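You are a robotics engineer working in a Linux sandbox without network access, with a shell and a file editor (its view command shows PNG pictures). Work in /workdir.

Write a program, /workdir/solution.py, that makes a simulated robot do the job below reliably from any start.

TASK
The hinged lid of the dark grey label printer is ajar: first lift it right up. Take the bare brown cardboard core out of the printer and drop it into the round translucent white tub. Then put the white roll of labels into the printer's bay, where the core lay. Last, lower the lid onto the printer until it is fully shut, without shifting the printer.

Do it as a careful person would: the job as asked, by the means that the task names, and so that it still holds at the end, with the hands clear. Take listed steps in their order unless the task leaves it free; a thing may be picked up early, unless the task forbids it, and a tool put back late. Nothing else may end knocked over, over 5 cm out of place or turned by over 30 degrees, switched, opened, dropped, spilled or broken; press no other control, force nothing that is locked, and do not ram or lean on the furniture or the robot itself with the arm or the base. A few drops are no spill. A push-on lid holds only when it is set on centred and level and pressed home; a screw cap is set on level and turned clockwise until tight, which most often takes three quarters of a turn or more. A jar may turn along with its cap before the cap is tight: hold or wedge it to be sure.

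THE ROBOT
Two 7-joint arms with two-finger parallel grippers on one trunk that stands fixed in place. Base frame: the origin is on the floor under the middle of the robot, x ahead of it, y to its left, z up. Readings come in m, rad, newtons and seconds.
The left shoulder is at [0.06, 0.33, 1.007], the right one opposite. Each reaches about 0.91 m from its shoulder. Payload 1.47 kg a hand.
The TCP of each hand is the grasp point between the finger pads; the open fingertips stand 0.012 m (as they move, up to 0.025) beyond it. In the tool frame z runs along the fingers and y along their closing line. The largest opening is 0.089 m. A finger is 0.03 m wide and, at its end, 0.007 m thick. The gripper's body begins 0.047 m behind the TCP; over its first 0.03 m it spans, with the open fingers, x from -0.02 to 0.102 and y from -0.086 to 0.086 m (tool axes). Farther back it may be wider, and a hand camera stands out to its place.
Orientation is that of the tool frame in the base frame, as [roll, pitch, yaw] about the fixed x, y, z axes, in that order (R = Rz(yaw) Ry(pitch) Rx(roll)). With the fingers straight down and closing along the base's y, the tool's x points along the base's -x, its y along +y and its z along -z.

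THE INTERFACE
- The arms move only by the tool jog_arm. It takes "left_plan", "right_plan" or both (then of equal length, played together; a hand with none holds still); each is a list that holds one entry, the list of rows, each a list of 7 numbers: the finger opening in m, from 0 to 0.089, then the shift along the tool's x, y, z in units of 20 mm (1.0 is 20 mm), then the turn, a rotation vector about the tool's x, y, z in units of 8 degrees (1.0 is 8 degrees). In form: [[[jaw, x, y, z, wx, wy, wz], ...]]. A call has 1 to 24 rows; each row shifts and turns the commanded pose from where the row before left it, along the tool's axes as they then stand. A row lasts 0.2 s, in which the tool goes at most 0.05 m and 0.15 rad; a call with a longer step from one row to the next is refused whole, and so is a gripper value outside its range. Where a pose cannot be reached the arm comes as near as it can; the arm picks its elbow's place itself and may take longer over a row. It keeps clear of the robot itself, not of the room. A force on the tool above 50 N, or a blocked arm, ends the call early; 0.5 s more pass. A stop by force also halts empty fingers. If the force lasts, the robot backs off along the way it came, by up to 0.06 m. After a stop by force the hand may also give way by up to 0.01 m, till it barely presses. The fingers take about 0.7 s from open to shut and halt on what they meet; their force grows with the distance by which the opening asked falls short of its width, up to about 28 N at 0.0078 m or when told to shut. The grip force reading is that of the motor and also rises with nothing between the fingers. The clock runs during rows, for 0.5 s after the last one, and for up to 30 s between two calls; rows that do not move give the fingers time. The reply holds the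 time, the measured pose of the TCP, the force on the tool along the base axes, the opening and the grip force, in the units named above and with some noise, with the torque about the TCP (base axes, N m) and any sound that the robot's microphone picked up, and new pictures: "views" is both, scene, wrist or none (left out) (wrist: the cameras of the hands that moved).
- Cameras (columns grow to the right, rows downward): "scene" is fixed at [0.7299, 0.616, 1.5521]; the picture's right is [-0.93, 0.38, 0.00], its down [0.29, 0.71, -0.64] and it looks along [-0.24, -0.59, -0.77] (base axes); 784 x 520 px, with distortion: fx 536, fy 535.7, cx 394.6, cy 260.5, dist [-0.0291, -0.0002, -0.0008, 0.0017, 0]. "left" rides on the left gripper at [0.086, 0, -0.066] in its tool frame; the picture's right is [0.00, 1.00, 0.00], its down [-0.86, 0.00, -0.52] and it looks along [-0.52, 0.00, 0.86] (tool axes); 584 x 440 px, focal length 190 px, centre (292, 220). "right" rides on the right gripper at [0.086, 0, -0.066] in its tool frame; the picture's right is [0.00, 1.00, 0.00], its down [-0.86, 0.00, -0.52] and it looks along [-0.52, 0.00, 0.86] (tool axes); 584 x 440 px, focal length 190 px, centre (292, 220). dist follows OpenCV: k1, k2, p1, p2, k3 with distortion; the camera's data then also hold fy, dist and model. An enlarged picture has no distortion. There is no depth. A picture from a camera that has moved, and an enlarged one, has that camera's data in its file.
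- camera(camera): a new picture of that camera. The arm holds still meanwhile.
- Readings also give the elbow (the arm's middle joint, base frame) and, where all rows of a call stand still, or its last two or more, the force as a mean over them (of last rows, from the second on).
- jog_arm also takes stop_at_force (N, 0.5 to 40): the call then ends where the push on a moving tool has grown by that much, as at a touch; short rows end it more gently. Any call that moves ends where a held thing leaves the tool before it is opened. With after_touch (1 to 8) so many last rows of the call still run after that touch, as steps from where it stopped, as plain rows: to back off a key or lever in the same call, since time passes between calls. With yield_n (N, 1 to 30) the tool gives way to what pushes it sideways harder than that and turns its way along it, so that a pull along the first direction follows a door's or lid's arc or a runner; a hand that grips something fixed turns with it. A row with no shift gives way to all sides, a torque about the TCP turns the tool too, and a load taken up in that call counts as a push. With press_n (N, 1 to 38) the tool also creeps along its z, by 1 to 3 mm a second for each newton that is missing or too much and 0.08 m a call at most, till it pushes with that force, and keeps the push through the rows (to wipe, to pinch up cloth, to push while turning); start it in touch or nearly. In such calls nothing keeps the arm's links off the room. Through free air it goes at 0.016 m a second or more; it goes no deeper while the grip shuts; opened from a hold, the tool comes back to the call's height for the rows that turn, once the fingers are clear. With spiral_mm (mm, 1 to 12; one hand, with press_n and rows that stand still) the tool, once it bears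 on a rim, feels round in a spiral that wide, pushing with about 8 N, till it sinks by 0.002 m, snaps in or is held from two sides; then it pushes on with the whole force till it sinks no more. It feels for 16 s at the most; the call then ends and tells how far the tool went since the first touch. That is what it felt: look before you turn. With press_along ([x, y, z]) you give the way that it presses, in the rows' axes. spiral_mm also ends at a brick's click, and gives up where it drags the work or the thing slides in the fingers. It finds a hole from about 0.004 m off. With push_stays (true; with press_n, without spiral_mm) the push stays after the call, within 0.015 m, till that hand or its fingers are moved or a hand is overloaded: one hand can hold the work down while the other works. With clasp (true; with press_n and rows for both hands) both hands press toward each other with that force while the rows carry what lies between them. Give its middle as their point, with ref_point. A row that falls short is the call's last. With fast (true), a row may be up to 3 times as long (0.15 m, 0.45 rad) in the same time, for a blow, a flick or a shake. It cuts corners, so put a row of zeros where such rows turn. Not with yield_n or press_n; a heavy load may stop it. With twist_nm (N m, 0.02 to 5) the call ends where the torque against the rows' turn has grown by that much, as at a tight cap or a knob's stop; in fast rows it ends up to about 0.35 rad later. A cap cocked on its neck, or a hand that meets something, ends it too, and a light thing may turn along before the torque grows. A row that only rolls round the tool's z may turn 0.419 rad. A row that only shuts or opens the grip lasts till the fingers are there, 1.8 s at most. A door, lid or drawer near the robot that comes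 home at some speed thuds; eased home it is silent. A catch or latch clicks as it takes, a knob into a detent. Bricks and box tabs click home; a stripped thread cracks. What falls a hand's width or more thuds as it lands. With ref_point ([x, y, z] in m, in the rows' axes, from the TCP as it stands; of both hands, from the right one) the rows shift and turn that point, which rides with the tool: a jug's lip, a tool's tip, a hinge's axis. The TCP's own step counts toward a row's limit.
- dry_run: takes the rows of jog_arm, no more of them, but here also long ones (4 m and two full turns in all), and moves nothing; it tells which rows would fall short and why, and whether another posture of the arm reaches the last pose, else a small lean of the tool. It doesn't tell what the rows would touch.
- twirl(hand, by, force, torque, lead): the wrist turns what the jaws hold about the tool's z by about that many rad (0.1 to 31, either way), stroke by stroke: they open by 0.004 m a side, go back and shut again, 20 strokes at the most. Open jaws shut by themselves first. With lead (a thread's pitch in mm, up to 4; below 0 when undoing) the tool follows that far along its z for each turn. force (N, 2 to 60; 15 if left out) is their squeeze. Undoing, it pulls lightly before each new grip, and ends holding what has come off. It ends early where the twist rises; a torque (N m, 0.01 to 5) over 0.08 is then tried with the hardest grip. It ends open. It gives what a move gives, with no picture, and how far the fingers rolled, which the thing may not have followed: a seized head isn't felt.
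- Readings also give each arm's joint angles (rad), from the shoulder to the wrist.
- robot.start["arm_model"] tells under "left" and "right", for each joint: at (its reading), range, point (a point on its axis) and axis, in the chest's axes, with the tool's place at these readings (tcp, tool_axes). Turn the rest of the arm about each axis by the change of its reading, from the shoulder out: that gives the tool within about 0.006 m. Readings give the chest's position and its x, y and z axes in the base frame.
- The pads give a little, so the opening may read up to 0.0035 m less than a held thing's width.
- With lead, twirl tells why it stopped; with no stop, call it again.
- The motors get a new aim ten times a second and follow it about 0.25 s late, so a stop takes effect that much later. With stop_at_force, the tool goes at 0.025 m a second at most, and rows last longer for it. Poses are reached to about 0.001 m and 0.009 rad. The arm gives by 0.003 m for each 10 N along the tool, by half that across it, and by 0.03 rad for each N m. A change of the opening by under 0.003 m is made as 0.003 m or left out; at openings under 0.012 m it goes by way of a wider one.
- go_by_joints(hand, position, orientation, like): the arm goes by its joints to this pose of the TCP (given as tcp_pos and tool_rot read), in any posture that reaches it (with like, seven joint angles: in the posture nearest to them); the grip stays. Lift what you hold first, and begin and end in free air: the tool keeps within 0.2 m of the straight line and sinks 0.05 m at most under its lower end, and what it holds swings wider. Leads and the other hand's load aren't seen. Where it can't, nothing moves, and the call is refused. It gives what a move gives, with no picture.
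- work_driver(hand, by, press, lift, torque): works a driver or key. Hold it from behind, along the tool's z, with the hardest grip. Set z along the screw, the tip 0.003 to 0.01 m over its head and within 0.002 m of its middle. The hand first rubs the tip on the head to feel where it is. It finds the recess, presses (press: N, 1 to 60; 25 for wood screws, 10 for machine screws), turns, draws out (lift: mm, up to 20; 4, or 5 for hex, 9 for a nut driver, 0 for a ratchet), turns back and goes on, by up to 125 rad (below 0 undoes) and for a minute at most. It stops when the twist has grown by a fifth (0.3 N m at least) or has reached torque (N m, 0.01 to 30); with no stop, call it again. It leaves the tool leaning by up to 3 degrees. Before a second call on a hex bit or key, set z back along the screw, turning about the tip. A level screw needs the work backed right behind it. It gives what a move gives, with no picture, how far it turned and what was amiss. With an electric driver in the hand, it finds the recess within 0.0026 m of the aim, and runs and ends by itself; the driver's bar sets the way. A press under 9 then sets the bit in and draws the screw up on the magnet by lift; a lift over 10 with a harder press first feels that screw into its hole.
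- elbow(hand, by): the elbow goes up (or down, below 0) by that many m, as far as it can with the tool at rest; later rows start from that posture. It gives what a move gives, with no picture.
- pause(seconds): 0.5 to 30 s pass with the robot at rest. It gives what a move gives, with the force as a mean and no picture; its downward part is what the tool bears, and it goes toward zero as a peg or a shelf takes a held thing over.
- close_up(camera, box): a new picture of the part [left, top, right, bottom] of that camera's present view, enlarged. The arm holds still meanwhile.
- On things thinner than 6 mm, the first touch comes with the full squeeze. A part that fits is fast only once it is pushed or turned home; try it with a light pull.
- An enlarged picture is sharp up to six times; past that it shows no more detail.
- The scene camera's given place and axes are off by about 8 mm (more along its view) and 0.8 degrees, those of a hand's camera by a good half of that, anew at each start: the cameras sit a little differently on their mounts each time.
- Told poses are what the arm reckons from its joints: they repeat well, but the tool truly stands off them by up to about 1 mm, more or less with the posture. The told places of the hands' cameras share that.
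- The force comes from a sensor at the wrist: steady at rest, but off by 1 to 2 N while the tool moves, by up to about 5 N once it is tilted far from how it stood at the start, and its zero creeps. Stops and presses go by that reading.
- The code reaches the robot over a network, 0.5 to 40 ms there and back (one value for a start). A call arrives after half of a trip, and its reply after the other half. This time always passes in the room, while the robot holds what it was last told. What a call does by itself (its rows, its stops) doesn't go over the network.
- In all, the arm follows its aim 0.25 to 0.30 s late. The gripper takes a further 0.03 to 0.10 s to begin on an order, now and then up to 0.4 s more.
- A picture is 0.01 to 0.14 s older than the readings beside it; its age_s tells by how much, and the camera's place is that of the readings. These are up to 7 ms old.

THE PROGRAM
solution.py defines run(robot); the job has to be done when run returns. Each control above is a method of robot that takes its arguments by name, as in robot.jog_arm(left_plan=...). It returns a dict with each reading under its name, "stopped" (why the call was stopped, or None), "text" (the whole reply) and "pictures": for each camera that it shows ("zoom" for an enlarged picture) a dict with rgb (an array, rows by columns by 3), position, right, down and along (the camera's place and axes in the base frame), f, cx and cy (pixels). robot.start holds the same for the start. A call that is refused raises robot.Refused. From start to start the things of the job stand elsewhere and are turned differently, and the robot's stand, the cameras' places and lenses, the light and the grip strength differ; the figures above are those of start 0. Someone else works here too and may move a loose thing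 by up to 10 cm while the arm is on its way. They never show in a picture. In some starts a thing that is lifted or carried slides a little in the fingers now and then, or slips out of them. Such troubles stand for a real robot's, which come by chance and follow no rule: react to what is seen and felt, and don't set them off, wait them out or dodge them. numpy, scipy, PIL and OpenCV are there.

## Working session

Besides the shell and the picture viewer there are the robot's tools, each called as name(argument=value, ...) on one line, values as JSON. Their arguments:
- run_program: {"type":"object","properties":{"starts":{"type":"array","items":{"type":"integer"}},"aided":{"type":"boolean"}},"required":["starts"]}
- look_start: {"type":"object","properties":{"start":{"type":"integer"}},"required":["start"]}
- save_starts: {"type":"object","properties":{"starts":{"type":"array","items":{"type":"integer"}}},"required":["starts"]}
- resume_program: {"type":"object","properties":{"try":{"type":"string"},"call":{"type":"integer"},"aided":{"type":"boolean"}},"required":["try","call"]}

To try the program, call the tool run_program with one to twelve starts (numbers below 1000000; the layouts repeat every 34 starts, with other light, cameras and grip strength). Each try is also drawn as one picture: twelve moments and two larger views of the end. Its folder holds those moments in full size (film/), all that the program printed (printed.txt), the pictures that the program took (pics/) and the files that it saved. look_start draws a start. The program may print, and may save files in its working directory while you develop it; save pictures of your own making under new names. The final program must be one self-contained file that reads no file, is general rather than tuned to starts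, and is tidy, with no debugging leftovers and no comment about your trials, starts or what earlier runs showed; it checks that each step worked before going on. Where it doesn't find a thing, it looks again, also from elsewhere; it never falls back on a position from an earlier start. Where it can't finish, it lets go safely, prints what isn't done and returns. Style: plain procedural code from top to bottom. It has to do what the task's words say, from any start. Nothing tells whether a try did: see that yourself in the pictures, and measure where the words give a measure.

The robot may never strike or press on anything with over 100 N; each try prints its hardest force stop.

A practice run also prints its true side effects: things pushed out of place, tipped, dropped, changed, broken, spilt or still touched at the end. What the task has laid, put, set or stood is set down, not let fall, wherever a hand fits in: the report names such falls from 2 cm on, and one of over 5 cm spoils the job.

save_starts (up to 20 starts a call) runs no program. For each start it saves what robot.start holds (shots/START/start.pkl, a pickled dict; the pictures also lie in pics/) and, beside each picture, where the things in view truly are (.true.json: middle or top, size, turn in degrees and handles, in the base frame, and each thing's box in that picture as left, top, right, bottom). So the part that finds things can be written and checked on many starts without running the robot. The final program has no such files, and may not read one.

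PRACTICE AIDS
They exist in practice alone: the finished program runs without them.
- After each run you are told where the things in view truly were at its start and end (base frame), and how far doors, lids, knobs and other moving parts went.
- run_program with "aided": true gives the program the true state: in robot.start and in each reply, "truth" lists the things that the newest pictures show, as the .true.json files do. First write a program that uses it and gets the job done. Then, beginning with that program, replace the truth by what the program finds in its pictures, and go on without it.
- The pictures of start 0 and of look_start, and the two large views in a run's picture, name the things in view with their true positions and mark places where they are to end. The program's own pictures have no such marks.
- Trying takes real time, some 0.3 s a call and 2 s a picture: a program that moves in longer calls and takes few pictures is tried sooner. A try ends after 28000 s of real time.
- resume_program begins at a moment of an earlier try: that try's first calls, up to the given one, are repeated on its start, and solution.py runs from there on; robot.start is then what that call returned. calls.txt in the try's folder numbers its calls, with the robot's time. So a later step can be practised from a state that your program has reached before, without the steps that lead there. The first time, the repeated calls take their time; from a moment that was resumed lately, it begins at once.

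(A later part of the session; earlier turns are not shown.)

run_program(starts=[20,21,22,23,24,25,26,27,28,29])

```text
start 20: the program ran to its end; ended at 173 s after 97 calls; force stops 0; side effects: none; picture: runs/021_start20/film.png
truly, at the start (base frame, m): printer lid middle [0.616, -0.022, 0.848], turned to 24.6 degrees (shut 0.0, open 105.0); bare label core middle [0.611, -0.017, 0.777], turned -135.0 degrees; weighing tub middle [0.622, -0.225, 0.788], turned -121.0 degrees; thin used label roll middle [0.571, 0.2, 0.766], turned -79.0 degrees; printer's roll bay top [0.611, -0.017, 0.77], turned -135.0 degrees; print key middle [0.535, 0.016, 0.826], slid to -0.0 (shut 0.0, open 0.002); label printer middle [0.586, 0.008, 0.787], turned -135.0 degrees
truly, at the end (base frame, m): printer lid middle [0.612, -0.018, 0.828], turned to -0.0 degrees (shut 0.0, open 105.0); bare label core middle [0.622, -0.226, 0.761], turned -149.0 degrees; weighing tub middle [0.622, -0.225, 0.788], turned -121.0 degrees; thin used label roll middle [0.61, -0.016, 0.786], turned -135.0 degrees; printer's roll bay top [0.611, -0.017, 0.77], turned -135.0 degrees; print key middle [0.535, 0.016, 0.826], slid to -0.0 (shut 0.0, open 0.002); rubber stamp middle [0.318, -0.615, 0.839], turned -135.0 degrees
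truly, parts that move: printer lid turns from 0 (shut) to 105 (open) degrees: 24.6 at the start, -0 to 105 on the way, -0 at the end; print key slides from 0 (shut) to 2 (open) mm: -0 at the start, -0 to -0 on the way, -0 at the end; tare key slides from 0 (shut) to 2 (open) mm: -0 at the start, -0 to -0 on the way, -0 at the end; on/off key slides from 0 (shut) to 2 (open) mm: -0 at the start, -0 to -0 on the way, -0 at the end
load_roll: the roll is not in the fingers
Done.

start 21: the program ran to its end; ended at 170 s after 95 calls; force stops 0; side effects: none; picture: runs/021_start21/film.png
truly, at the start (base frame, m): printer lid middle [0.616, -0.022, 0.848], turned to 24.6 degrees (shut 0.0, open 105.0); bare label core middle [0.611, -0.017, 0.777], turned -135.0 degrees; weighing tub middle [0.381, -0.078, 0.788], turned 155.0 degrees; thin used label roll middle [0.675, 0.279, 0.766], turned 131.0 degrees; printer's roll bay top [0.611, -0.017, 0.77], turned -135.0 degrees; print key middle [0.535, 0.016, 0.826], slid to -0.0 (shut 0.0, open 0.002); label printer middle [0.586, 0.008, 0.787], turned -135.0 degrees
truly, at the end (base frame, m): printer lid middle [0.612, -0.018, 0.828], turned to -0.0 degrees (shut 0.0, open 105.0); bare label core middle [0.379, -0.078, 0.761], turned -129.0 degrees; weighing tub middle [0.381, -0.078, 0.788], turned 155.0 degrees; thin used label roll middle [0.611, -0.02, 0.786], turned -136.0 degrees; printer's roll bay top [0.611, -0.017, 0.77], turned -135.0 degrees; rubber stamp middle [0.318, -0.615, 0.839], turned -135.0 degrees; print key middle [0.535, 0.016, 0.826], slid to -0.0 (shut 0.0, open 0.002); ink pad middle [0.389, -0.721, 0.808], turned -135.0 degrees; label printer middle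 [0.586, 0.008, 0.787], turned -135.0 degrees
truly, parts that move: printer lid turns from 0 (shut) to 105 (open) degrees: 24.6 at the start, -0 to 105 on the way, -0 at the end; print key slides from 0 (shut) to 2 (open) mm: -0 at the start, -0 to -0 on the way, -0 at the end; tare key slides from 0 (shut) to 2 (open) mm: -0 at the start, -0 to -0 on the way, -0 at the end; on/off key slides from 0 (shut) to 2 (open) mm: -0 at the start, -0 to -0 on the way, -0 at the end; right box flap turns from 90 (shut) to -12 (open) degrees: -12 at the start, -12 to -12 on the way, -12 at the end
Done.

start 22: the program ran to its end; ended at 169 s after 90 calls; force stops 0; side effects: none; picture: runs/021_start22/film.png
truly, at the start (base frame, m): printer lid middle [0.687, 0.048, 0.848], turned to 24.6 degrees (shut 0.0, open 105.0); bare label core middle [0.682, 0.054, 0.777], turned -135.0 degrees; weighing tub middle [0.492, 0.024, 0.788], turned 172.0 degrees; thin used label roll middle [0.712, 0.354, 0.766], turned -53.0 degrees; printer's roll bay top [0.682, 0.054, 0.77], turned -135.0 degrees; print key middle [0.606, 0.087, 0.826], slid to -0.0 (shut 0.0, open 0.002); label printer middle [0.657, 0.079, 0.787], turned -135.0 degrees
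truly, at the end (base frame, m): printer lid middle [0.683, 0.053, 0.828], turned to -0.0 degrees (shut 0.0, open 105.0); bare label core middle [0.492, 0.026, 0.761], turned -152.0 degrees; weighing tub middle [0.492, 0.024, 0.788], turned 172.0 degrees; rubber stamp middle [0.389, -0.544, 0.839], turned -135.0 degrees; ink pad middle [0.46, -0.65, 0.808], turned -135.0 degrees; print key middle [0.606, 0.087, 0.826], slid to -0.0 (shut 0.0, open 0.002); label printer middle [0.657, 0.079, 0.787], turned -135.0 degrees
truly, parts that move: printer lid turns from 0 (shut) to 105 (open) degrees: 24.6 at the start, -0 to 105 on the way, -0 at the end; print key slides from 0 (shut) to 2 (open) mm: -0 at the start, -0 to -0 on the way, -0 at the end; tare key slides from 0 (shut) to 2 (open) mm: -0 at the start, -0 to -0 on the way, -0 at the end; on/off key slides from 0 (shut) to 2 (open) mm: -0 at the start, -0 to -0 on the way, -0 at the end
Done.

start 23: the program ran to its end; ended at 146 s after 83 calls; force stops 0; side effects: none; picture: runs/021_start23/film.png
truly, at the start (base frame, m): printer lid middle [0.687, 0.048, 0.848], turned to 24.6 degrees (shut 0.0, open 105.0); bare label core middle [0.682, 0.054, 0.777], turned -135.0 degrees; weighing tub middle [0.578, -0.062, 0.788], turned -139.0 degrees; thin used label roll middle [0.576, 0.178, 0.766], turned -132.0 degrees; printer's roll bay top [0.682, 0.054, 0.77], turned -135.0 degrees; print key middle [0.606, 0.087, 0.826], slid to -0.0 (shut 0.0, open 0.002)
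truly, at the end (base frame, m): printer lid middle [0.683, 0.053, 0.828], turned to -0.0 degrees (shut 0.0, open 105.0); bare label core middle [0.578, -0.06, 0.761], turned -149.0 degrees; weighing tub middle [0.578, -0.062, 0.788], turned -139.0 degrees; rubber stamp middle [0.389, -0.544, 0.839], turned -135.0 degrees; ink pad middle [0.46, -0.65, 0.808], turned -135.0 degrees; print key middle [0.606, 0.087, 0.826], slid to -0.0 (shut 0.0, open 0.002); label printer middle [0.657, 0.079, 0.787], turned -135.0 degrees
truly, parts that move: printer lid turns from 0 (shut) to 105 (open) degrees: 24.6 at the start, -0 to 105 on the way, -0 at the end; print key slides from 0 (shut) to 2 (open) mm: -0 at the start, -0 to -0 on the way, -0 at the end; tare key slides from 0 (shut) to 2 (open) mm: -0 at the start, -0 to -0 on the way, -0 at the end; on/off key slides from 0 (shut) to 2 (open) mm: -0 at the start, -0 to -0 on the way, -0 at the end
Done.

start 24: the program ran to its end; ended at 166 s after 94 calls; force stops 0; side effects: none; picture: runs/021_start24/film.png
truly, at the start (base frame, m): printer lid middle [0.652, 0.013, 0.848], turned to 24.6 degrees (shut 0.0, open 105.0); bare label core middle [0.646, 0.019, 0.777], turned -135.0 degrees; weighing tub middle [0.455, -0.047, 0.788], turned -107.0 degrees; thin used label roll middle [0.746, 0.261, 0.766], turned -135.0 degrees; printer's roll bay top [0.646, 0.019, 0.77], turned -135.0 degrees; print key middle [0.571, 0.052, 0.826], slid to -0.0 (shut 0.0, open 0.002); label printer middle [0.622, 0.043, 0.787], turned -135.0 degrees
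truly, at the end (base frame, m): printer lid middle [0.647, 0.017, 0.828], turned to -0.0 degrees (shut 0.0, open 105.0); bare label core middle [0.453, -0.046, 0.761], turned -131.0 degrees; weighing tub middle [0.455, -0.047, 0.788], turned -107.0 degrees; thin used label roll middle [0.646, 0.019, 0.786], turned -135.0 degrees; printer's roll bay top [0.646, 0.019, 0.77], turned -135.0 degrees; rubber stamp middle [0.354, -0.58, 0.839], turned -135.0 degrees; print key middle [0.571, 0.052, 0.826], slid to -0.0 (shut 0.0, open 0.002); ink pad middle [0.424, -0.686, 0.808], turned -135.0 degrees; label printer middle [0.622, 0.043, 0.787], turned -135.0 degrees
truly, parts that move: printer lid turns from 0 (shut) to 105 (open) degrees: 24.6 at the start, -0 to 105 on the way, -0 at the end; print key slides from 0 (shut) to 2 (open) mm: -0 at the start, -0 to -0 on the way, -0 at the end; tare key slides from 0 (shut) to 2 (open) mm: -0 at the start, -0 to -0 on the way, -0 at the end; on/off key slides from 0 (shut) to 2 (open) mm: -0 at the start, -0 to -0 on the way, -0 at the end; right box flap turns from 90 (shut) to -12 (open) degrees: -12 at the start, -12 to -12 on the way, -12 at the end
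Done.

start 25: the program ran to its end; ended at 184 s after 100 calls; force stops 0; side effects: none; picture: runs/021_start25/film.png
truly, at the start (base frame, m): printer lid middle [0.652, 0.013, 0.848], turned to 24.6 degrees (shut 0.0, open 105.0); bare label core middle [0.646, 0.018, 0.777], turned -135.0 degrees; weighing tub middle [0.653, -0.253, 0.788], turned -136.0 degrees; thin used label roll middle [0.833, 0.143, 0.766], turned -102.0 degrees; printer's roll bay top [0.646, 0.018, 0.77], turned -135.0 degrees; print key middle [0.571, 0.052, 0.826], slid to -0.0 (shut 0.0, open 0.002); label printer middle [0.622, 0.043, 0.787], turned -135.0 degrees
truly, at the end (base frame, m): printer lid middle [0.647, 0.017, 0.828], turned to -0.0 degrees (shut 0.0, open 105.0); bare label core middle [0.654, -0.251, 0.761], turned -150.0 degrees; weighing tub middle [0.653, -0.253, 0.788], turned -136.0 degrees; printer's roll bay top [0.646, 0.018, 0.77], turned -135.0 degrees; rubber stamp middle [0.354, -0.58, 0.839], turned -135.0 degrees; print key middle [0.571, 0.052, 0.826], slid to -0.0 (shut 0.0, open 0.002); ink pad middle [0.424, -0.686, 0.808], turned -135.0 degrees; label printer middle [0.622, 0.043, 0.787], turned -135.0 degrees
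truly, parts that move: printer lid turns from 0 (shut) to 105 (open) degrees: 24.6 at the start, -0 to 105 on the way, -0 at the end; print key slides from 0 (shut) to 2 (open) mm: -0 at the start, -0 to -0 on the way, -0 at the end; tare key slides from 0 (shut) to 2 (open) mm: -0 at the start, -0 to -0 on the way, -0 at the end; on/off key slides from 0 (shut) to 2 (open) mm: -0 at the start, -0 to -0 on the way, -0 at the end
Done.

start 26: the program ran to its end; ended at 166 s after 94 calls; force stops 0; side effects: none; picture: runs/021_start26/film.png
truly, at the start (base frame, m): printer lid middle [0.687, 0.048, 0.848], turned to 24.6 degrees (shut 0.0, open 105.0); bare label core middle [0.682, 0.054, 0.777], turned -135.0 degrees; weighing tub middle [0.496, 0.051, 0.788], turned -135.0 degrees; thin used label roll middle [0.552, 0.202, 0.766], turned -140.0 degrees; printer's roll bay top [0.682, 0.054, 0.77], turned -135.0 degrees; print key middle [0.606, 0.087, 0.826], slid to -0.0 (shut 0.0, open 0.002); label printer middle [0.657, 0.078, 0.787], turned -135.0 degrees
truly, at the end (base frame, m): printer lid middle [0.683, 0.053, 0.828], turned to -0.0 degrees (shut 0.0, open 105.0); bare label core middle [0.496, 0.052, 0.761], turned -152.0 degrees; weighing tub middle [0.496, 0.051, 0.788], turned -135.0 degrees; rubber stamp middle [0.389, -0.544, 0.839], turned -135.0 degrees; ink pad middle [0.459, -0.65, 0.808], turned -135.0 degrees; print key middle [0.606, 0.087, 0.826], slid to -0.0 (shut 0.0, open 0.002); label printer middle [0.657, 0.078, 0.787], turned -135.0 degrees
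truly, parts that move: printer lid turns from 0 (shut) to 105 (open) degrees: 24.6 at the start, -0 to 105 on the way, -0 at the end; print key slides from 0 (shut) to 2 (open) mm: -0 at the start, -0 to -0 on the way, -0 at the end; tare key slides from 0 (shut) to 2 (open) mm: -0 at the start, -0 to -0 on the way, -0 at the end; on/off key slides from 0 (shut) to 2 (open) mm: -0 at the start, -0 to -0 on the way, -0 at the end
drop_core: the core is not in the fingers
Done.

start 27: the program ran to its end; ended at 189 s after 120 calls; force stops 0; side effects: none; picture: runs/021_start27/film.png
truly, at the start (base frame, m): printer lid middle [0.652, 0.013, 0.848], turned to 24.6 degrees (shut 0.0, open 105.0); bare label core middle [0.646, 0.019, 0.777], turned -135.0 degrees; weighing tub middle [0.669, -0.192, 0.788], turned 16.0 degrees; thin used label roll middle [0.827, 0.164, 0.766], turned 31.0 degrees; printer's roll bay top [0.646, 0.018, 0.77], turned -135.0 degrees; print key middle [0.571, 0.052, 0.826], slid to -0.0 (shut 0.0, open 0.002); label printer middle [0.622, 0.043, 0.787], turned -135.0 degrees
truly, at the end (base frame, m): printer lid middle [0.647, 0.017, 0.828], turned to -0.0 degrees (shut 0.0, open 105.0); bare label core middle [0.667, -0.19, 0.761], turned -129.0 degrees; weighing tub middle [0.669, -0.192, 0.788], turned 16.0 degrees; printer's roll bay top [0.646, 0.018, 0.77], turned -135.0 degrees; rubber stamp middle [0.354, -0.58, 0.839], turned -135.0 degrees; print key middle [0.571, 0.052, 0.826], slid to -0.0 (shut 0.0, open 0.002); ink pad middle [0.424, -0.686, 0.808], turned -135.0 degrees; label printer middle [0.622, 0.043, 0.787], turned -135.0 degrees
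truly, parts that move: printer lid turns from 0 (shut) to 105 (open) degrees: 24.6 at the start, -0 to 105 on the way, -0 at the end; print key slides from 0 (shut) to 2 (open) mm: -0 at the start, -0 to -0 on the way, -0 at the end; tare key slides from 0 (shut) to 2 (open) mm: -0 at the start, -0 to -0 on the way, -0 at the end; on/off key slides from 0 (shut) to 2 (open) mm: -0 at the start, -0 to -0 on the way, -0 at the end; right box flap turns from 90 (shut) to -12 (open) degrees: -12 at the start, -12 to -12 on the way, -12 at the end
load_roll: the roll is nowhere to be seen
Done.

start 28: the program ran to its end; ended at 172 s after 98 calls; force stops 0; side effects: none; picture: runs/021_start28/film.png
truly, at the start (base frame, m): printer lid middle [0.652, 0.013, 0.848], turned to 24.6 degrees (shut 0.0, open 105.0); bare label core middle [0.646, 0.019, 0.777], turned -135.0 degrees; weighing tub middle [0.503, -0.073, 0.788], turned -154.0 degrees; thin used label roll middle [0.662, 0.294, 0.766], turned -26.0 degrees; printer's roll bay top [0.646, 0.019, 0.77], turned -135.0 degrees; print key middle [0.571, 0.052, 0.826], slid to -0.0 (shut 0.0, open 0.002); label printer middle [0.622, 0.043, 0.787], turned -135.0 degrees
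truly, at the end (base frame, m): printer lid middle [0.647, 0.017, 0.828], turned to -0.0 degrees (shut 0.0, open 105.0); bare label core middle [0.502, -0.072, 0.761], turned -131.0 degrees; weighing tub middle [0.503, -0.073, 0.788], turned -154.0 degrees; thin used label roll middle [0.647, 0.019, 0.786], turned 45.0 degrees; printer's roll bay top [0.646, 0.018, 0.77], turned -135.0 degrees; rubber stamp middle [0.354, -0.58, 0.839], turned -135.0 degrees; print key middle [0.571, 0.051, 0.826], slid to -0.0 (shut 0.0, open 0.002); ink pad middle [0.424, -0.686, 0.808], turned -135.0 degrees; label printer middle [0.621, 0.043, 0.787], turned -135.0 degrees
truly, parts that move: printer lid turns from 0 (shut) to 105 (open) degrees: 24.6 at the start, -0 to 105 on the way, -0 at the end; print key slides from 0 (shut) to 2 (open) mm: -0 at the start, -0 to -0 on the way, -0 at the end; tare key slides from 0 (shut) to 2 (open) mm: -0 at the start, -0 to -0 on the way, -0 at the end; on/off key slides from 0 (shut) to 2 (open) mm: -0 at the start, -0 to -0 on the way, -0 at the end
Done.

start 29: the program ran to its end; ended at 162 s after 88 calls; force stops 0; side effects: none; picture: runs/021_start29/film.png
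truly, at the start (base frame, m): printer lid middle [0.616, -0.022, 0.848], turned to 24.6 degrees (shut 0.0, open 105.0); bare label core middle [0.611, -0.017, 0.777], turned -135.0 degrees; weighing tub middle [0.641, -0.173, 0.788], turned -123.0 degrees; thin used label roll middle [0.619, 0.216, 0.766], turned -92.0 degrees; printer's roll bay top [0.611, -0.017, 0.77], turned -135.0 degrees; print key middle [0.535, 0.016, 0.826], slid to -0.0 (shut 0.0, open 0.002); label printer middle [0.586, 0.008, 0.787], turned -135.0 degrees
truly, at the end (base frame, m): printer lid middle [0.612, -0.018, 0.828], turned to -0.0 degrees (shut 0.0, open 105.0); bare label core middle [0.642, -0.176, 0.761], turned 10.0 degrees; weighing tub middle [0.641, -0.173, 0.788], turned -123.0 degrees; thin used label roll middle [0.61, -0.015, 0.786], turned 45.0 degrees; print key middle [0.535, 0.016, 0.826], slid to -0.0 (shut 0.0, open 0.002); rubber stamp middle [0.318, -0.615, 0.839], turned -135.0 degrees
truly, parts that move: printer lid turns from 0 (shut) to 105 (open) degrees: 24.6 at the start, -0 to 105 on the way, -0 at the end; print key slides from 0 (shut) to 2 (open) mm: -0 at the start, -0 to -0 on the way, -0 at the end; tare key slides from 0 (shut) to 2 (open) mm: -0 at the start, -0 to -0 on the way, -0 at the end; on/off key slides from 0 (shut) to 2 (open) mm: -0 at the start, -0 to -0 on the way, -0 at the end
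Done.
```

```bash
cd /workdir && tail -32 runs/021_start22/calls.txt | cut -c1-170; ls runs/021_start22/pics | grep png | tail -14
```

```text
59 108.3 s jog_arm
60 109.8 s jog_arm
61 111.9 s jog_arm
62 116.8 s jog_arm
63 116.8 s camera
64 116.9 s camera
65 118.2 s jog_arm
66 122.2 s jog_arm
67 125.4 s jog_arm
68 126.8 s jog_arm
69 128.9 s jog_arm
70 130.0 s jog_arm
71 132.1 s jog_arm
72 132.1 s camera
73 132.2 s camera
74 132.3 s camera
75 133.8 s jog_arm
76 133.8 s camera
77 133.8 s camera
78 137.1 s jog_arm
79 142.9 s jog_arm
80 148.2 s jog_arm
81 149.1 s jog_arm
82 151.7 s jog_arm
83 154.4 s jog_arm
84 158.5 s jog_arm
85 159.7 s jog_arm
86 161.6 s jog_arm
87 161.6 s camera
88 161.7 s camera
89 163.5 s jog_arm
90 168.7 s jog_arm
061_left.png
064_left.png
065_scene.png
068_left.png
071_left.png
080_left.png
081_left.png
091_left.png
092_scene.png
093_left.png
095_left.png
096_scene.png
109_left.png
110_scene.png
```

View /workdir/runs/021_start27/film.png

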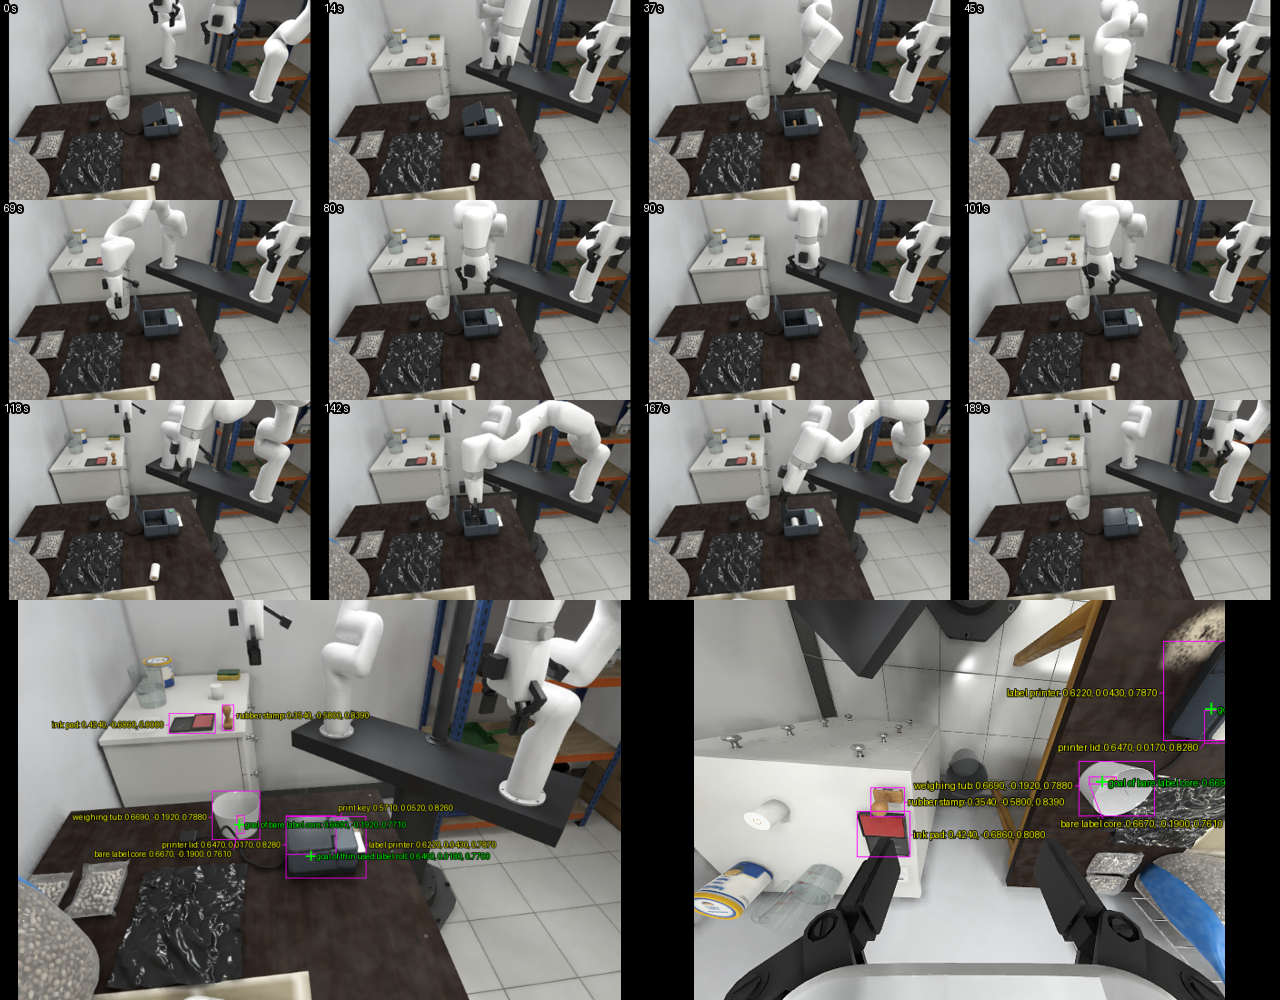

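```bash
cd /workdir && cat > t14.py <<'EOF'
import glob,sys,cv2,numpy as np
ims=[]
for d in sorted(glob.glob(f'runs/{sys.argv[1]}_*')):
    f=sorted(glob.glob(d+'/pics/*_left.png')+glob.glob(d+'/pics/*_right.png'))[-2]
    im=cv2.resize(cv2.imread(f)[20:280,150:434],(312,286)); cv2.putText(im,d.split('_')[1],(4,16),0,.6,(0,255,255),2); ims.append(im)
while len(ims)%5: ims.append(ims[0]*0)
cv2.imwrite('v/bay.png',np.vstack([np.hstack(ims[i:i+5]) for i in range(0,len(ims),5)]))
EOF
python3 t14.py 021
python3 - <<'EOF'
import glob,cv2,numpy as np
fs=sorted(glob.glob('/workdir/runs/021_start27/pics/*_right.png'))[-8:]
ims=[cv2.resize(cv2.imread(f),(390,294)) for f in fs]
cv2.imwrite('/workdir/v/r27.png',np.vstack([np.hstack(ims[:4]),np.hstack(ims[4:])]))
EOF
```

```text
(no output)
```

View /workdir/v/bay.png

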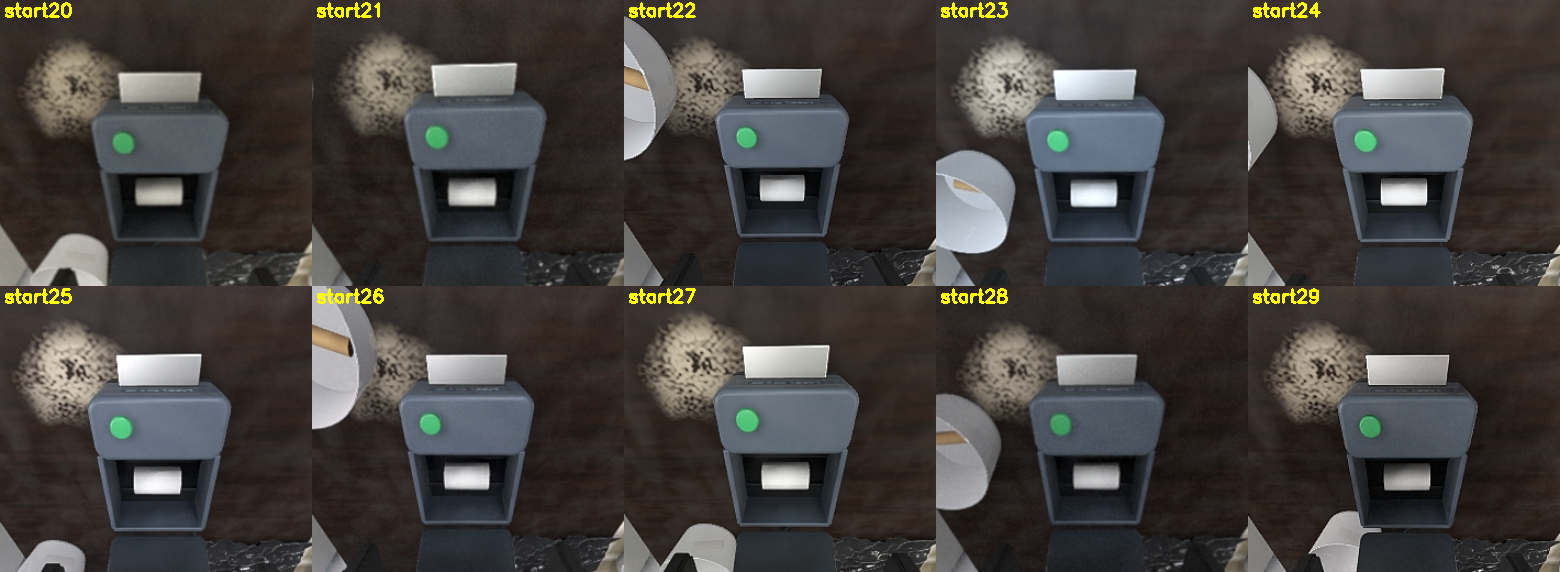

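View /workdir/v/r27.png

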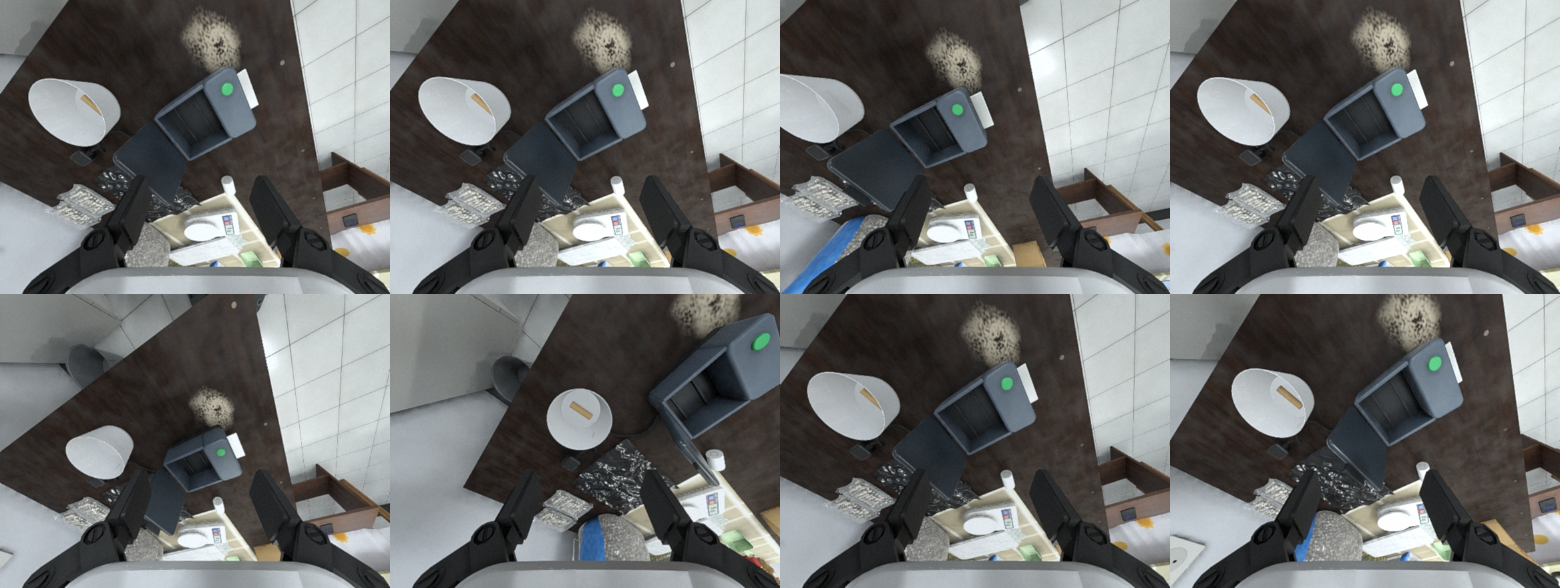

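View /workdir/runs/021_start20/film.png

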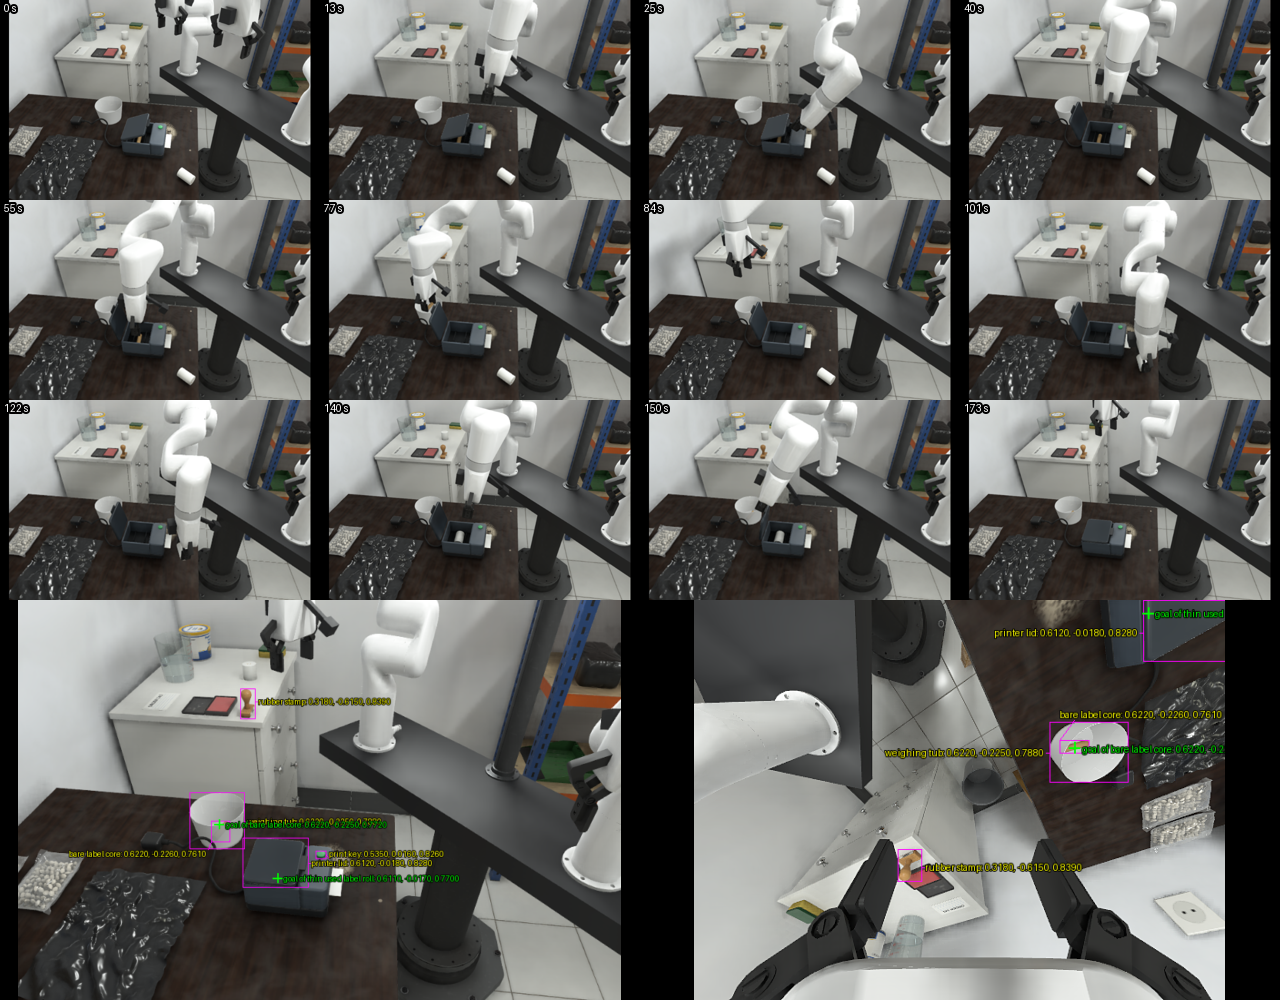

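run_program(starts=[30,31,32,33])

```text
start 30: the program ran to its end; ended at 153 s after 85 calls; force stops 0; side effects: none; picture: runs/022_start30/film.png
truly, at the start (base frame, m): printer lid middle [0.616, -0.022, 0.848], turned to 24.6 degrees (shut 0.0, open 105.0); bare label core middle [0.611, -0.017, 0.777], turned -135.0 degrees; weighing tub middle [0.395, -0.03, 0.788], turned -152.0 degrees; thin used label roll middle [0.661, 0.096, 0.766], turned 147.0 degrees; printer's roll bay top [0.611, -0.017, 0.77], turned -135.0 degrees; print key middle [0.535, 0.016, 0.826], slid to -0.0 (shut 0.0, open 0.002); label printer middle [0.586, 0.008, 0.787], turned -135.0 degrees
truly, at the end (base frame, m): printer lid middle [0.612, -0.018, 0.828], turned to -0.0 degrees (shut 0.0, open 105.0); bare label core middle [0.394, -0.029, 0.761], turned -112.0 degrees; weighing tub middle [0.395, -0.03, 0.788], turned -152.0 degrees; thin used label roll middle [0.611, -0.017, 0.786], turned -135.0 degrees; printer's roll bay top [0.611, -0.017, 0.77], turned -135.0 degrees; print key middle [0.535, 0.016, 0.826], slid to -0.0 (shut 0.0, open 0.002); rubber stamp middle [0.318, -0.615, 0.839], turned -135.0 degrees
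truly, parts that move: printer lid turns from 0 (shut) to 105 (open) degrees: 24.6 at the start, -0 to 105 on the way, -0 at the end; print key slides from 0 (shut) to 2 (open) mm: -0 at the start, -0 to -0 on the way, -0 at the end; tare key slides from 0 (shut) to 2 (open) mm: -0 at the start, -0 to -0 on the way, -0 at the end; on/off key slides from 0 (shut) to 2 (open) mm: -0 at the start, -0 to -0 on the way, -0 at the end
Done.

start 31: the program ran to its end; ended at 166 s after 87 calls; force stops 0; side effects: none; picture: runs/022_start31/film.png
truly, at the start (base frame, m): printer lid middle [0.687, 0.048, 0.848], turned to 24.6 degrees (shut 0.0, open 105.0); bare label core middle [0.682, 0.054, 0.777], turned -135.0 degrees; weighing tub middle [0.485, -0.035, 0.788], turned -161.0 degrees; thin used label roll middle [0.8, 0.287, 0.766], turned -63.0 degrees; printer's roll bay top [0.682, 0.054, 0.77], turned -135.0 degrees; print key middle [0.606, 0.087, 0.826], slid to -0.0 (shut 0.0, open 0.002)
truly, at the end (base frame, m): printer lid middle [0.683, 0.053, 0.828], turned to -0.0 degrees (shut 0.0, open 105.0); bare label core middle [0.485, -0.033, 0.761], turned -169.0 degrees; weighing tub middle [0.485, -0.035, 0.788], turned -161.0 degrees; rubber stamp middle [0.389, -0.544, 0.839], turned -135.0 degrees; ink pad middle [0.46, -0.65, 0.808], turned -135.0 degrees; print key middle [0.606, 0.087, 0.826], slid to -0.0 (shut 0.0, open 0.002); label printer middle [0.657, 0.079, 0.787], turned -135.0 degrees
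truly, parts that move: printer lid turns from 0 (shut) to 105 (open) degrees: 24.6 at the start, -0 to 105 on the way, -0 at the end; print key slides from 0 (shut) to 2 (open) mm: -0 at the start, -0 to -0 on the way, -0 at the end; tare key slides from 0 (shut) to 2 (open) mm: -0 at the start, -0 to -0 on the way, -0 at the end; on/off key slides from 0 (shut) to 2 (open) mm: -0 at the start, -0 to -0 on the way, -0 at the end; right box flap turns from 90 (shut) to -12 (open) degrees: -12 at the start, -12 to -12 on the way, -12 at the end
Done.

start 32: the program ran to its end; ended at 187 s after 103 calls; force stops 0; side effects: none; picture: runs/022_start32/film.png
truly, at the start (base frame, m): printer lid middle [0.652, 0.013, 0.848], turned to 24.6 degrees (shut 0.0, open 105.0); bare label core middle [0.646, 0.019, 0.777], turned -135.0 degrees; weighing tub middle [0.646, -0.271, 0.788], turned -115.0 degrees; thin used label roll middle [0.806, 0.064, 0.766], turned 83.0 degrees; printer's roll bay top [0.646, 0.019, 0.77], turned -135.0 degrees; print key middle [0.571, 0.052, 0.826], slid to -0.0 (shut 0.0, open 0.002); label printer middle [0.622, 0.043, 0.787], turned -135.0 degrees
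truly, at the end (base frame, m): printer lid middle [0.647, 0.017, 0.828], turned to -0.0 degrees (shut 0.0, open 105.0); bare label core middle [0.645, -0.268, 0.761], turned -171.0 degrees; weighing tub middle [0.646, -0.271, 0.788], turned -115.0 degrees; thin used label roll middle [0.647, 0.018, 0.786], turned -135.0 degrees; printer's roll bay top [0.646, 0.019, 0.77], turned -135.0 degrees; rubber stamp middle [0.354, -0.58, 0.839], turned -135.0 degrees; print key middle [0.571, 0.052, 0.826], slid to -0.0 (shut 0.0, open 0.002); ink pad middle [0.424, -0.686, 0.808], turned -135.0 degrees; label printer middle [0.622, 0.043, 0.787], turned -135.0 degrees
truly, parts that move: printer lid turns from 0 (shut) to 105 (open) degrees: 24.6 at the start, -0 to 105 on the way, -0 at the end; print key slides from 0 (shut) to 2 (open) mm: -0 at the start, -0 to -0 on the way, -0 at the end; tare key slides from 0 (shut) to 2 (open) mm: -0 at the start, -0 to -0 on the way, -0 at the end; on/off key slides from 0 (shut) to 2 (open) mm: -0 at the start, -0 to -0 on the way, -0 at the end
Done.

start 33: the program ran to its end; ended at 184 s after 99 calls; force stops 0; side effects: none; picture: runs/022_start33/film.png
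truly, at the start (base frame, m): printer lid middle [0.616, -0.023, 0.848], turned to 24.6 degrees (shut 0.0, open 105.0); bare label core middle [0.611, -0.017, 0.777], turned -135.0 degrees; weighing tub middle [0.579, -0.284, 0.788], turned -49.0 degrees; thin used label roll middle [0.71, 0.147, 0.766], turned 120.0 degrees; printer's roll bay top [0.611, -0.017, 0.77], turned -135.0 degrees; print key middle [0.535, 0.016, 0.826], slid to -0.0 (shut 0.0, open 0.002); label printer middle [0.586, 0.008, 0.787], turned -135.0 degrees
truly, at the end (base frame, m): printer lid middle [0.612, -0.018, 0.828], turned to -0.0 degrees (shut 0.0, open 105.0); bare label core middle [0.58, -0.282, 0.761], turned -150.0 degrees; weighing tub middle [0.579, -0.284, 0.788], turned -49.0 degrees; thin used label roll middle [0.61, -0.016, 0.786], turned -135.0 degrees; printer's roll bay top [0.611, -0.017, 0.77], turned -135.0 degrees; print key middle [0.535, 0.016, 0.826], slid to -0.0 (shut 0.0, open 0.002); rubber stamp middle [0.318, -0.615, 0.839], turned -135.0 degrees
truly, parts that move: printer lid turns from 0 (shut) to 105 (open) degrees: 24.6 at the start, -0 to 105 on the way, -0 at the end; print key slides from 0 (shut) to 2 (open) mm: -0 at the start, -0 to -0 on the way, -0 at the end; tare key slides from 0 (shut) to 2 (open) mm: -0 at the start, -0 to -0 on the way, -0 at the end; on/off key slides from 0 (shut) to 2 (open) mm: -0 at the start, -0 to -0 on the way, -0 at the end
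load_roll: the roll is not in the fingers
Done.
```

```bash
cd /workdir && python3 t14.py 022 && md5sum solution.py final_a.py runs/022_start33/solution.py runs/021_start20/solution.py; grep -n "#" solution.py | cut -c1-140
```

```text
309b32361fac7532d38cb1264841b959  solution.py
309b32361fac7532d38cb1264841b959  final_a.py
309b32361fac7532d38cb1264841b959  runs/022_start33/solution.py
309b32361fac7532d38cb1264841b959  runs/021_start20/solution.py
23:# ---------------------------------------------------------------- geometry
87:# ---------------------------------------------------------------- shapes
88:# A shape is a list of convex parts: (the colour by which it stands out, its corner points).
90:# The printer's origin is on the table under the middle of its bay; x runs along the hinge, y to the front.
106:# The core and the roll have their origin in the middle and z along their axis; the tub's is under its foot.
116:# In the tool's frame: the hand camera as drawn, and the open fingers, each a plate with its pad.
124:# ---------------------------------------------------------------- outlines in pictures
243:# ---------------------------------------------------------------- searching the pictures
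322:            # A rail or a leg of the same width and colour stands out as well one length farther on.
341:# ---------------------------------------------------------------- poses of the hand
491:# ---------------------------------------------------------------- moving
619:# ---------------------------------------------------------------- looking
720:    # The next try looks with the other hand.
738:# ---------------------------------------------------------------- taking and setting down
811:    # A thing that stood on end is tipped so far that it comes to lie.
825:# ---------------------------------------------------------------- the steps of the job
903:    # A roll that has slipped into the bay is laid anew, unless the fingers cannot get at it.
933:        # An outstretched arm shoves outward as it bears down, so once in touch it is aimed a little inward.
991:        state=start,                    # the newest readings
992:        hand="left", jaw=WIDE,          # the hand at work and the opening asked of it
993:        held=None,                      # what is in its fingers
994:        mounts={},                      # the measured poses of the hands' cameras in the tool's frame
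995:        scene_turn=np.zeros(3),         # the correction to the scene camera's axes
996:        sighting=None,                  # the scene camera's line of sight to the printer's key
997:        table_views=[],                 # near views of the table round the printer
998:        printer=None, measured=False,   # the printer's pose, and whether it is known closely
999:        lid=LID_OPEN, latched=False,    # the lid's angle, and whether its catch has taken
1000:        places={},                      # where the core, the roll and the tub last were
```

View /workdir/v/bay.png

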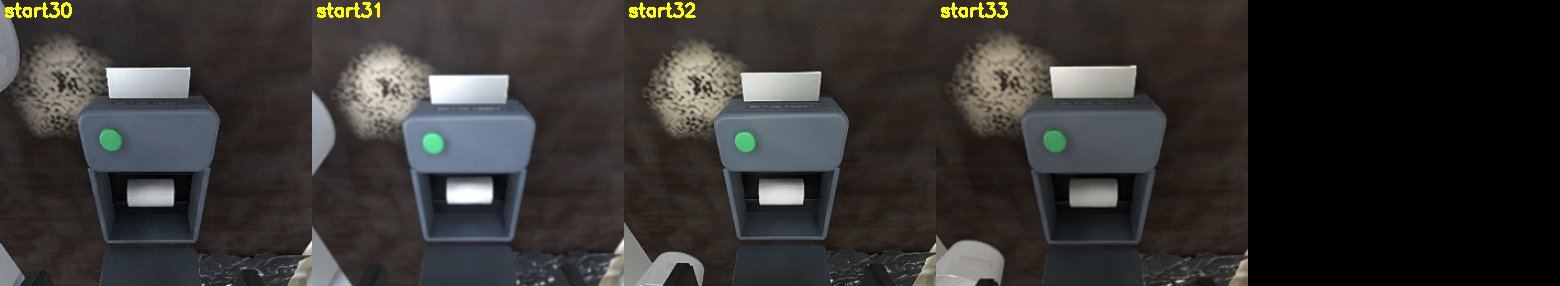

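```bash
cd /workdir && for d in 021_start20 021_start26 022_start33 022_start30; do echo $d; awk '{dt=$2-p; p=$2; printf "%s ", ($4=="camera"?"C":($4=="jog_arm"?sprintf("%.1f",dt):$4))} END{print ""}' runs/$d/calls.txt; done
python3 - <<'EOF'
import glob,cv2,json,numpy as np
rows=[]
for d in ('021_start20','021_start26','022_start33'):
    fs=sorted(glob.glob(f'/workdir/runs/{d}/pics/*_right.png')+glob.glob(f'/workdir/runs/{d}/pics/*_left.png'))
    fs=fs[6:12] if '26' in d else fs[-10:-4]
    ims=[]
    for f in fs:
        im=cv2.resize(cv2.imread(f),(260,196)); cv2.putText(im,d[-2:]+' '+f.split('/')[-1][:3],(4,16),0,.5,(0,255,255),2); ims.append(im)
    rows.append(np.hstack(ims))
cv2.imwrite('/workdir/v/slip.png',np.vstack(rows))
EOF
```

```text
021_start20
C 4.5 close_up 1.6 close_up 1.6 close_up 1.5 close_up go_by_joints 2.8 C 2.4 C 2.8 C 3.4 5.4 2.1 3.4 1.9 2.2 C C C C C 4.6 C 3.8 4.7 C 1.4 3.5 2.6 1.3 2.2 C 6.9 C 2.6 3.1 1.4 2.1 2.4 C C C C 5.6 C 3.8 C C 3.2 C 1.4 3.5 2.4 1.6 1.5 C 1.9 1.8 C 1.3 3.6 2.4 1.5 2.2 3.6 C C 1.4 4.0 3.4 1.3 2.0 2.4 C C C 1.6 C C 2.6 5.7 5.3 1.2 2.8 3.0 1.2 2.0 C C 1.9 5.4 
021_start26
C 4.8 close_up 1.6 close_up 1.5 close_up 1.6 close_up go_by_joints 2.7 C 2.4 C 3.3 C 3.4 5.3 2.2 2.6 2.0 2.7 C C C C C 3.1 C 7.4 C 1.3 3.6 2.1 1.3 1.8 C C C 5.1 1.4 C 1.3 3.5 2.8 1.3 2.1 C 4.9 C 2.6 3.3 1.4 2.1 2.2 C C C C 6.3 C 1.3 3.6 2.3 1.6 2.1 3.7 C C 1.2 4.0 2.2 1.3 2.1 2.4 C C C 1.6 C C 3.3 5.8 5.3 1.0 2.6 2.9 4.0 1.2 1.9 C C 1.8 5.2 
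022_start33
C 4.2 close_up 1.5 close_up 1.5 close_up 1.5 close_up go_by_joints 2.8 C 2.4 C 2.7 C 3.4 5.4 2.1 3.4 2.0 2.2 C C C C C 5.2 C 3.7 5.3 C 1.3 3.5 2.6 1.4 2.1 C 6.9 1.5 C 2.5 3.4 1.4 1.9 2.4 C C C C 5.9 C 1.8 5.4 2.3 C 1.4 3.5 2.4 1.6 2.1 2.2 C 2.6 C 1.3 3.6 2.3 1.6 2.2 5.5 1.0 C C 1.4 4.0 3.2 1.4 2.2 0.9 2.2 C C C 1.6 C C 2.7 5.8 5.4 0.9 2.8 3.2 1.1 2.0 C C 1.9 5.4 
022_start30
C 4.0 close_up 1.6 close_up 1.5 close_up 1.5 close_up go_by_joints 2.8 C 2.4 C 3.2 C 3.4 5.3 2.2 2.7 2.0 2.7 C C C C C 3.8 C 7.5 C 1.3 3.6 2.3 1.3 2.3 C 5.2 C 2.6 3.4 1.3 1.9 2.4 C C C C 4.6 C 6.2 1.3 C 1.2 3.6 2.3 1.5 2.2 4.2 C C 1.2 3.9 2.8 1.3 2.0 2.3 C C C 1.6 C C 2.6 5.6 5.3 1.2 2.6 3.0 1.2 1.9 C C 1.8 5.4 
```

View /workdir/v/slip.png

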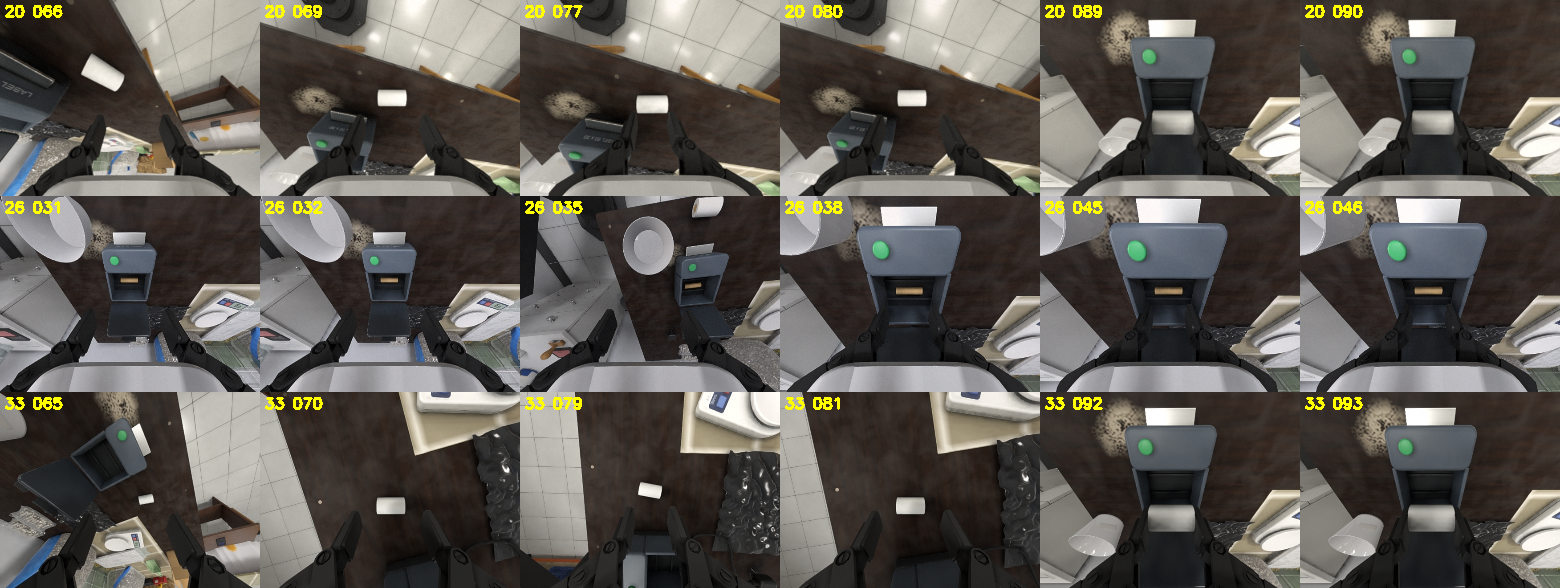

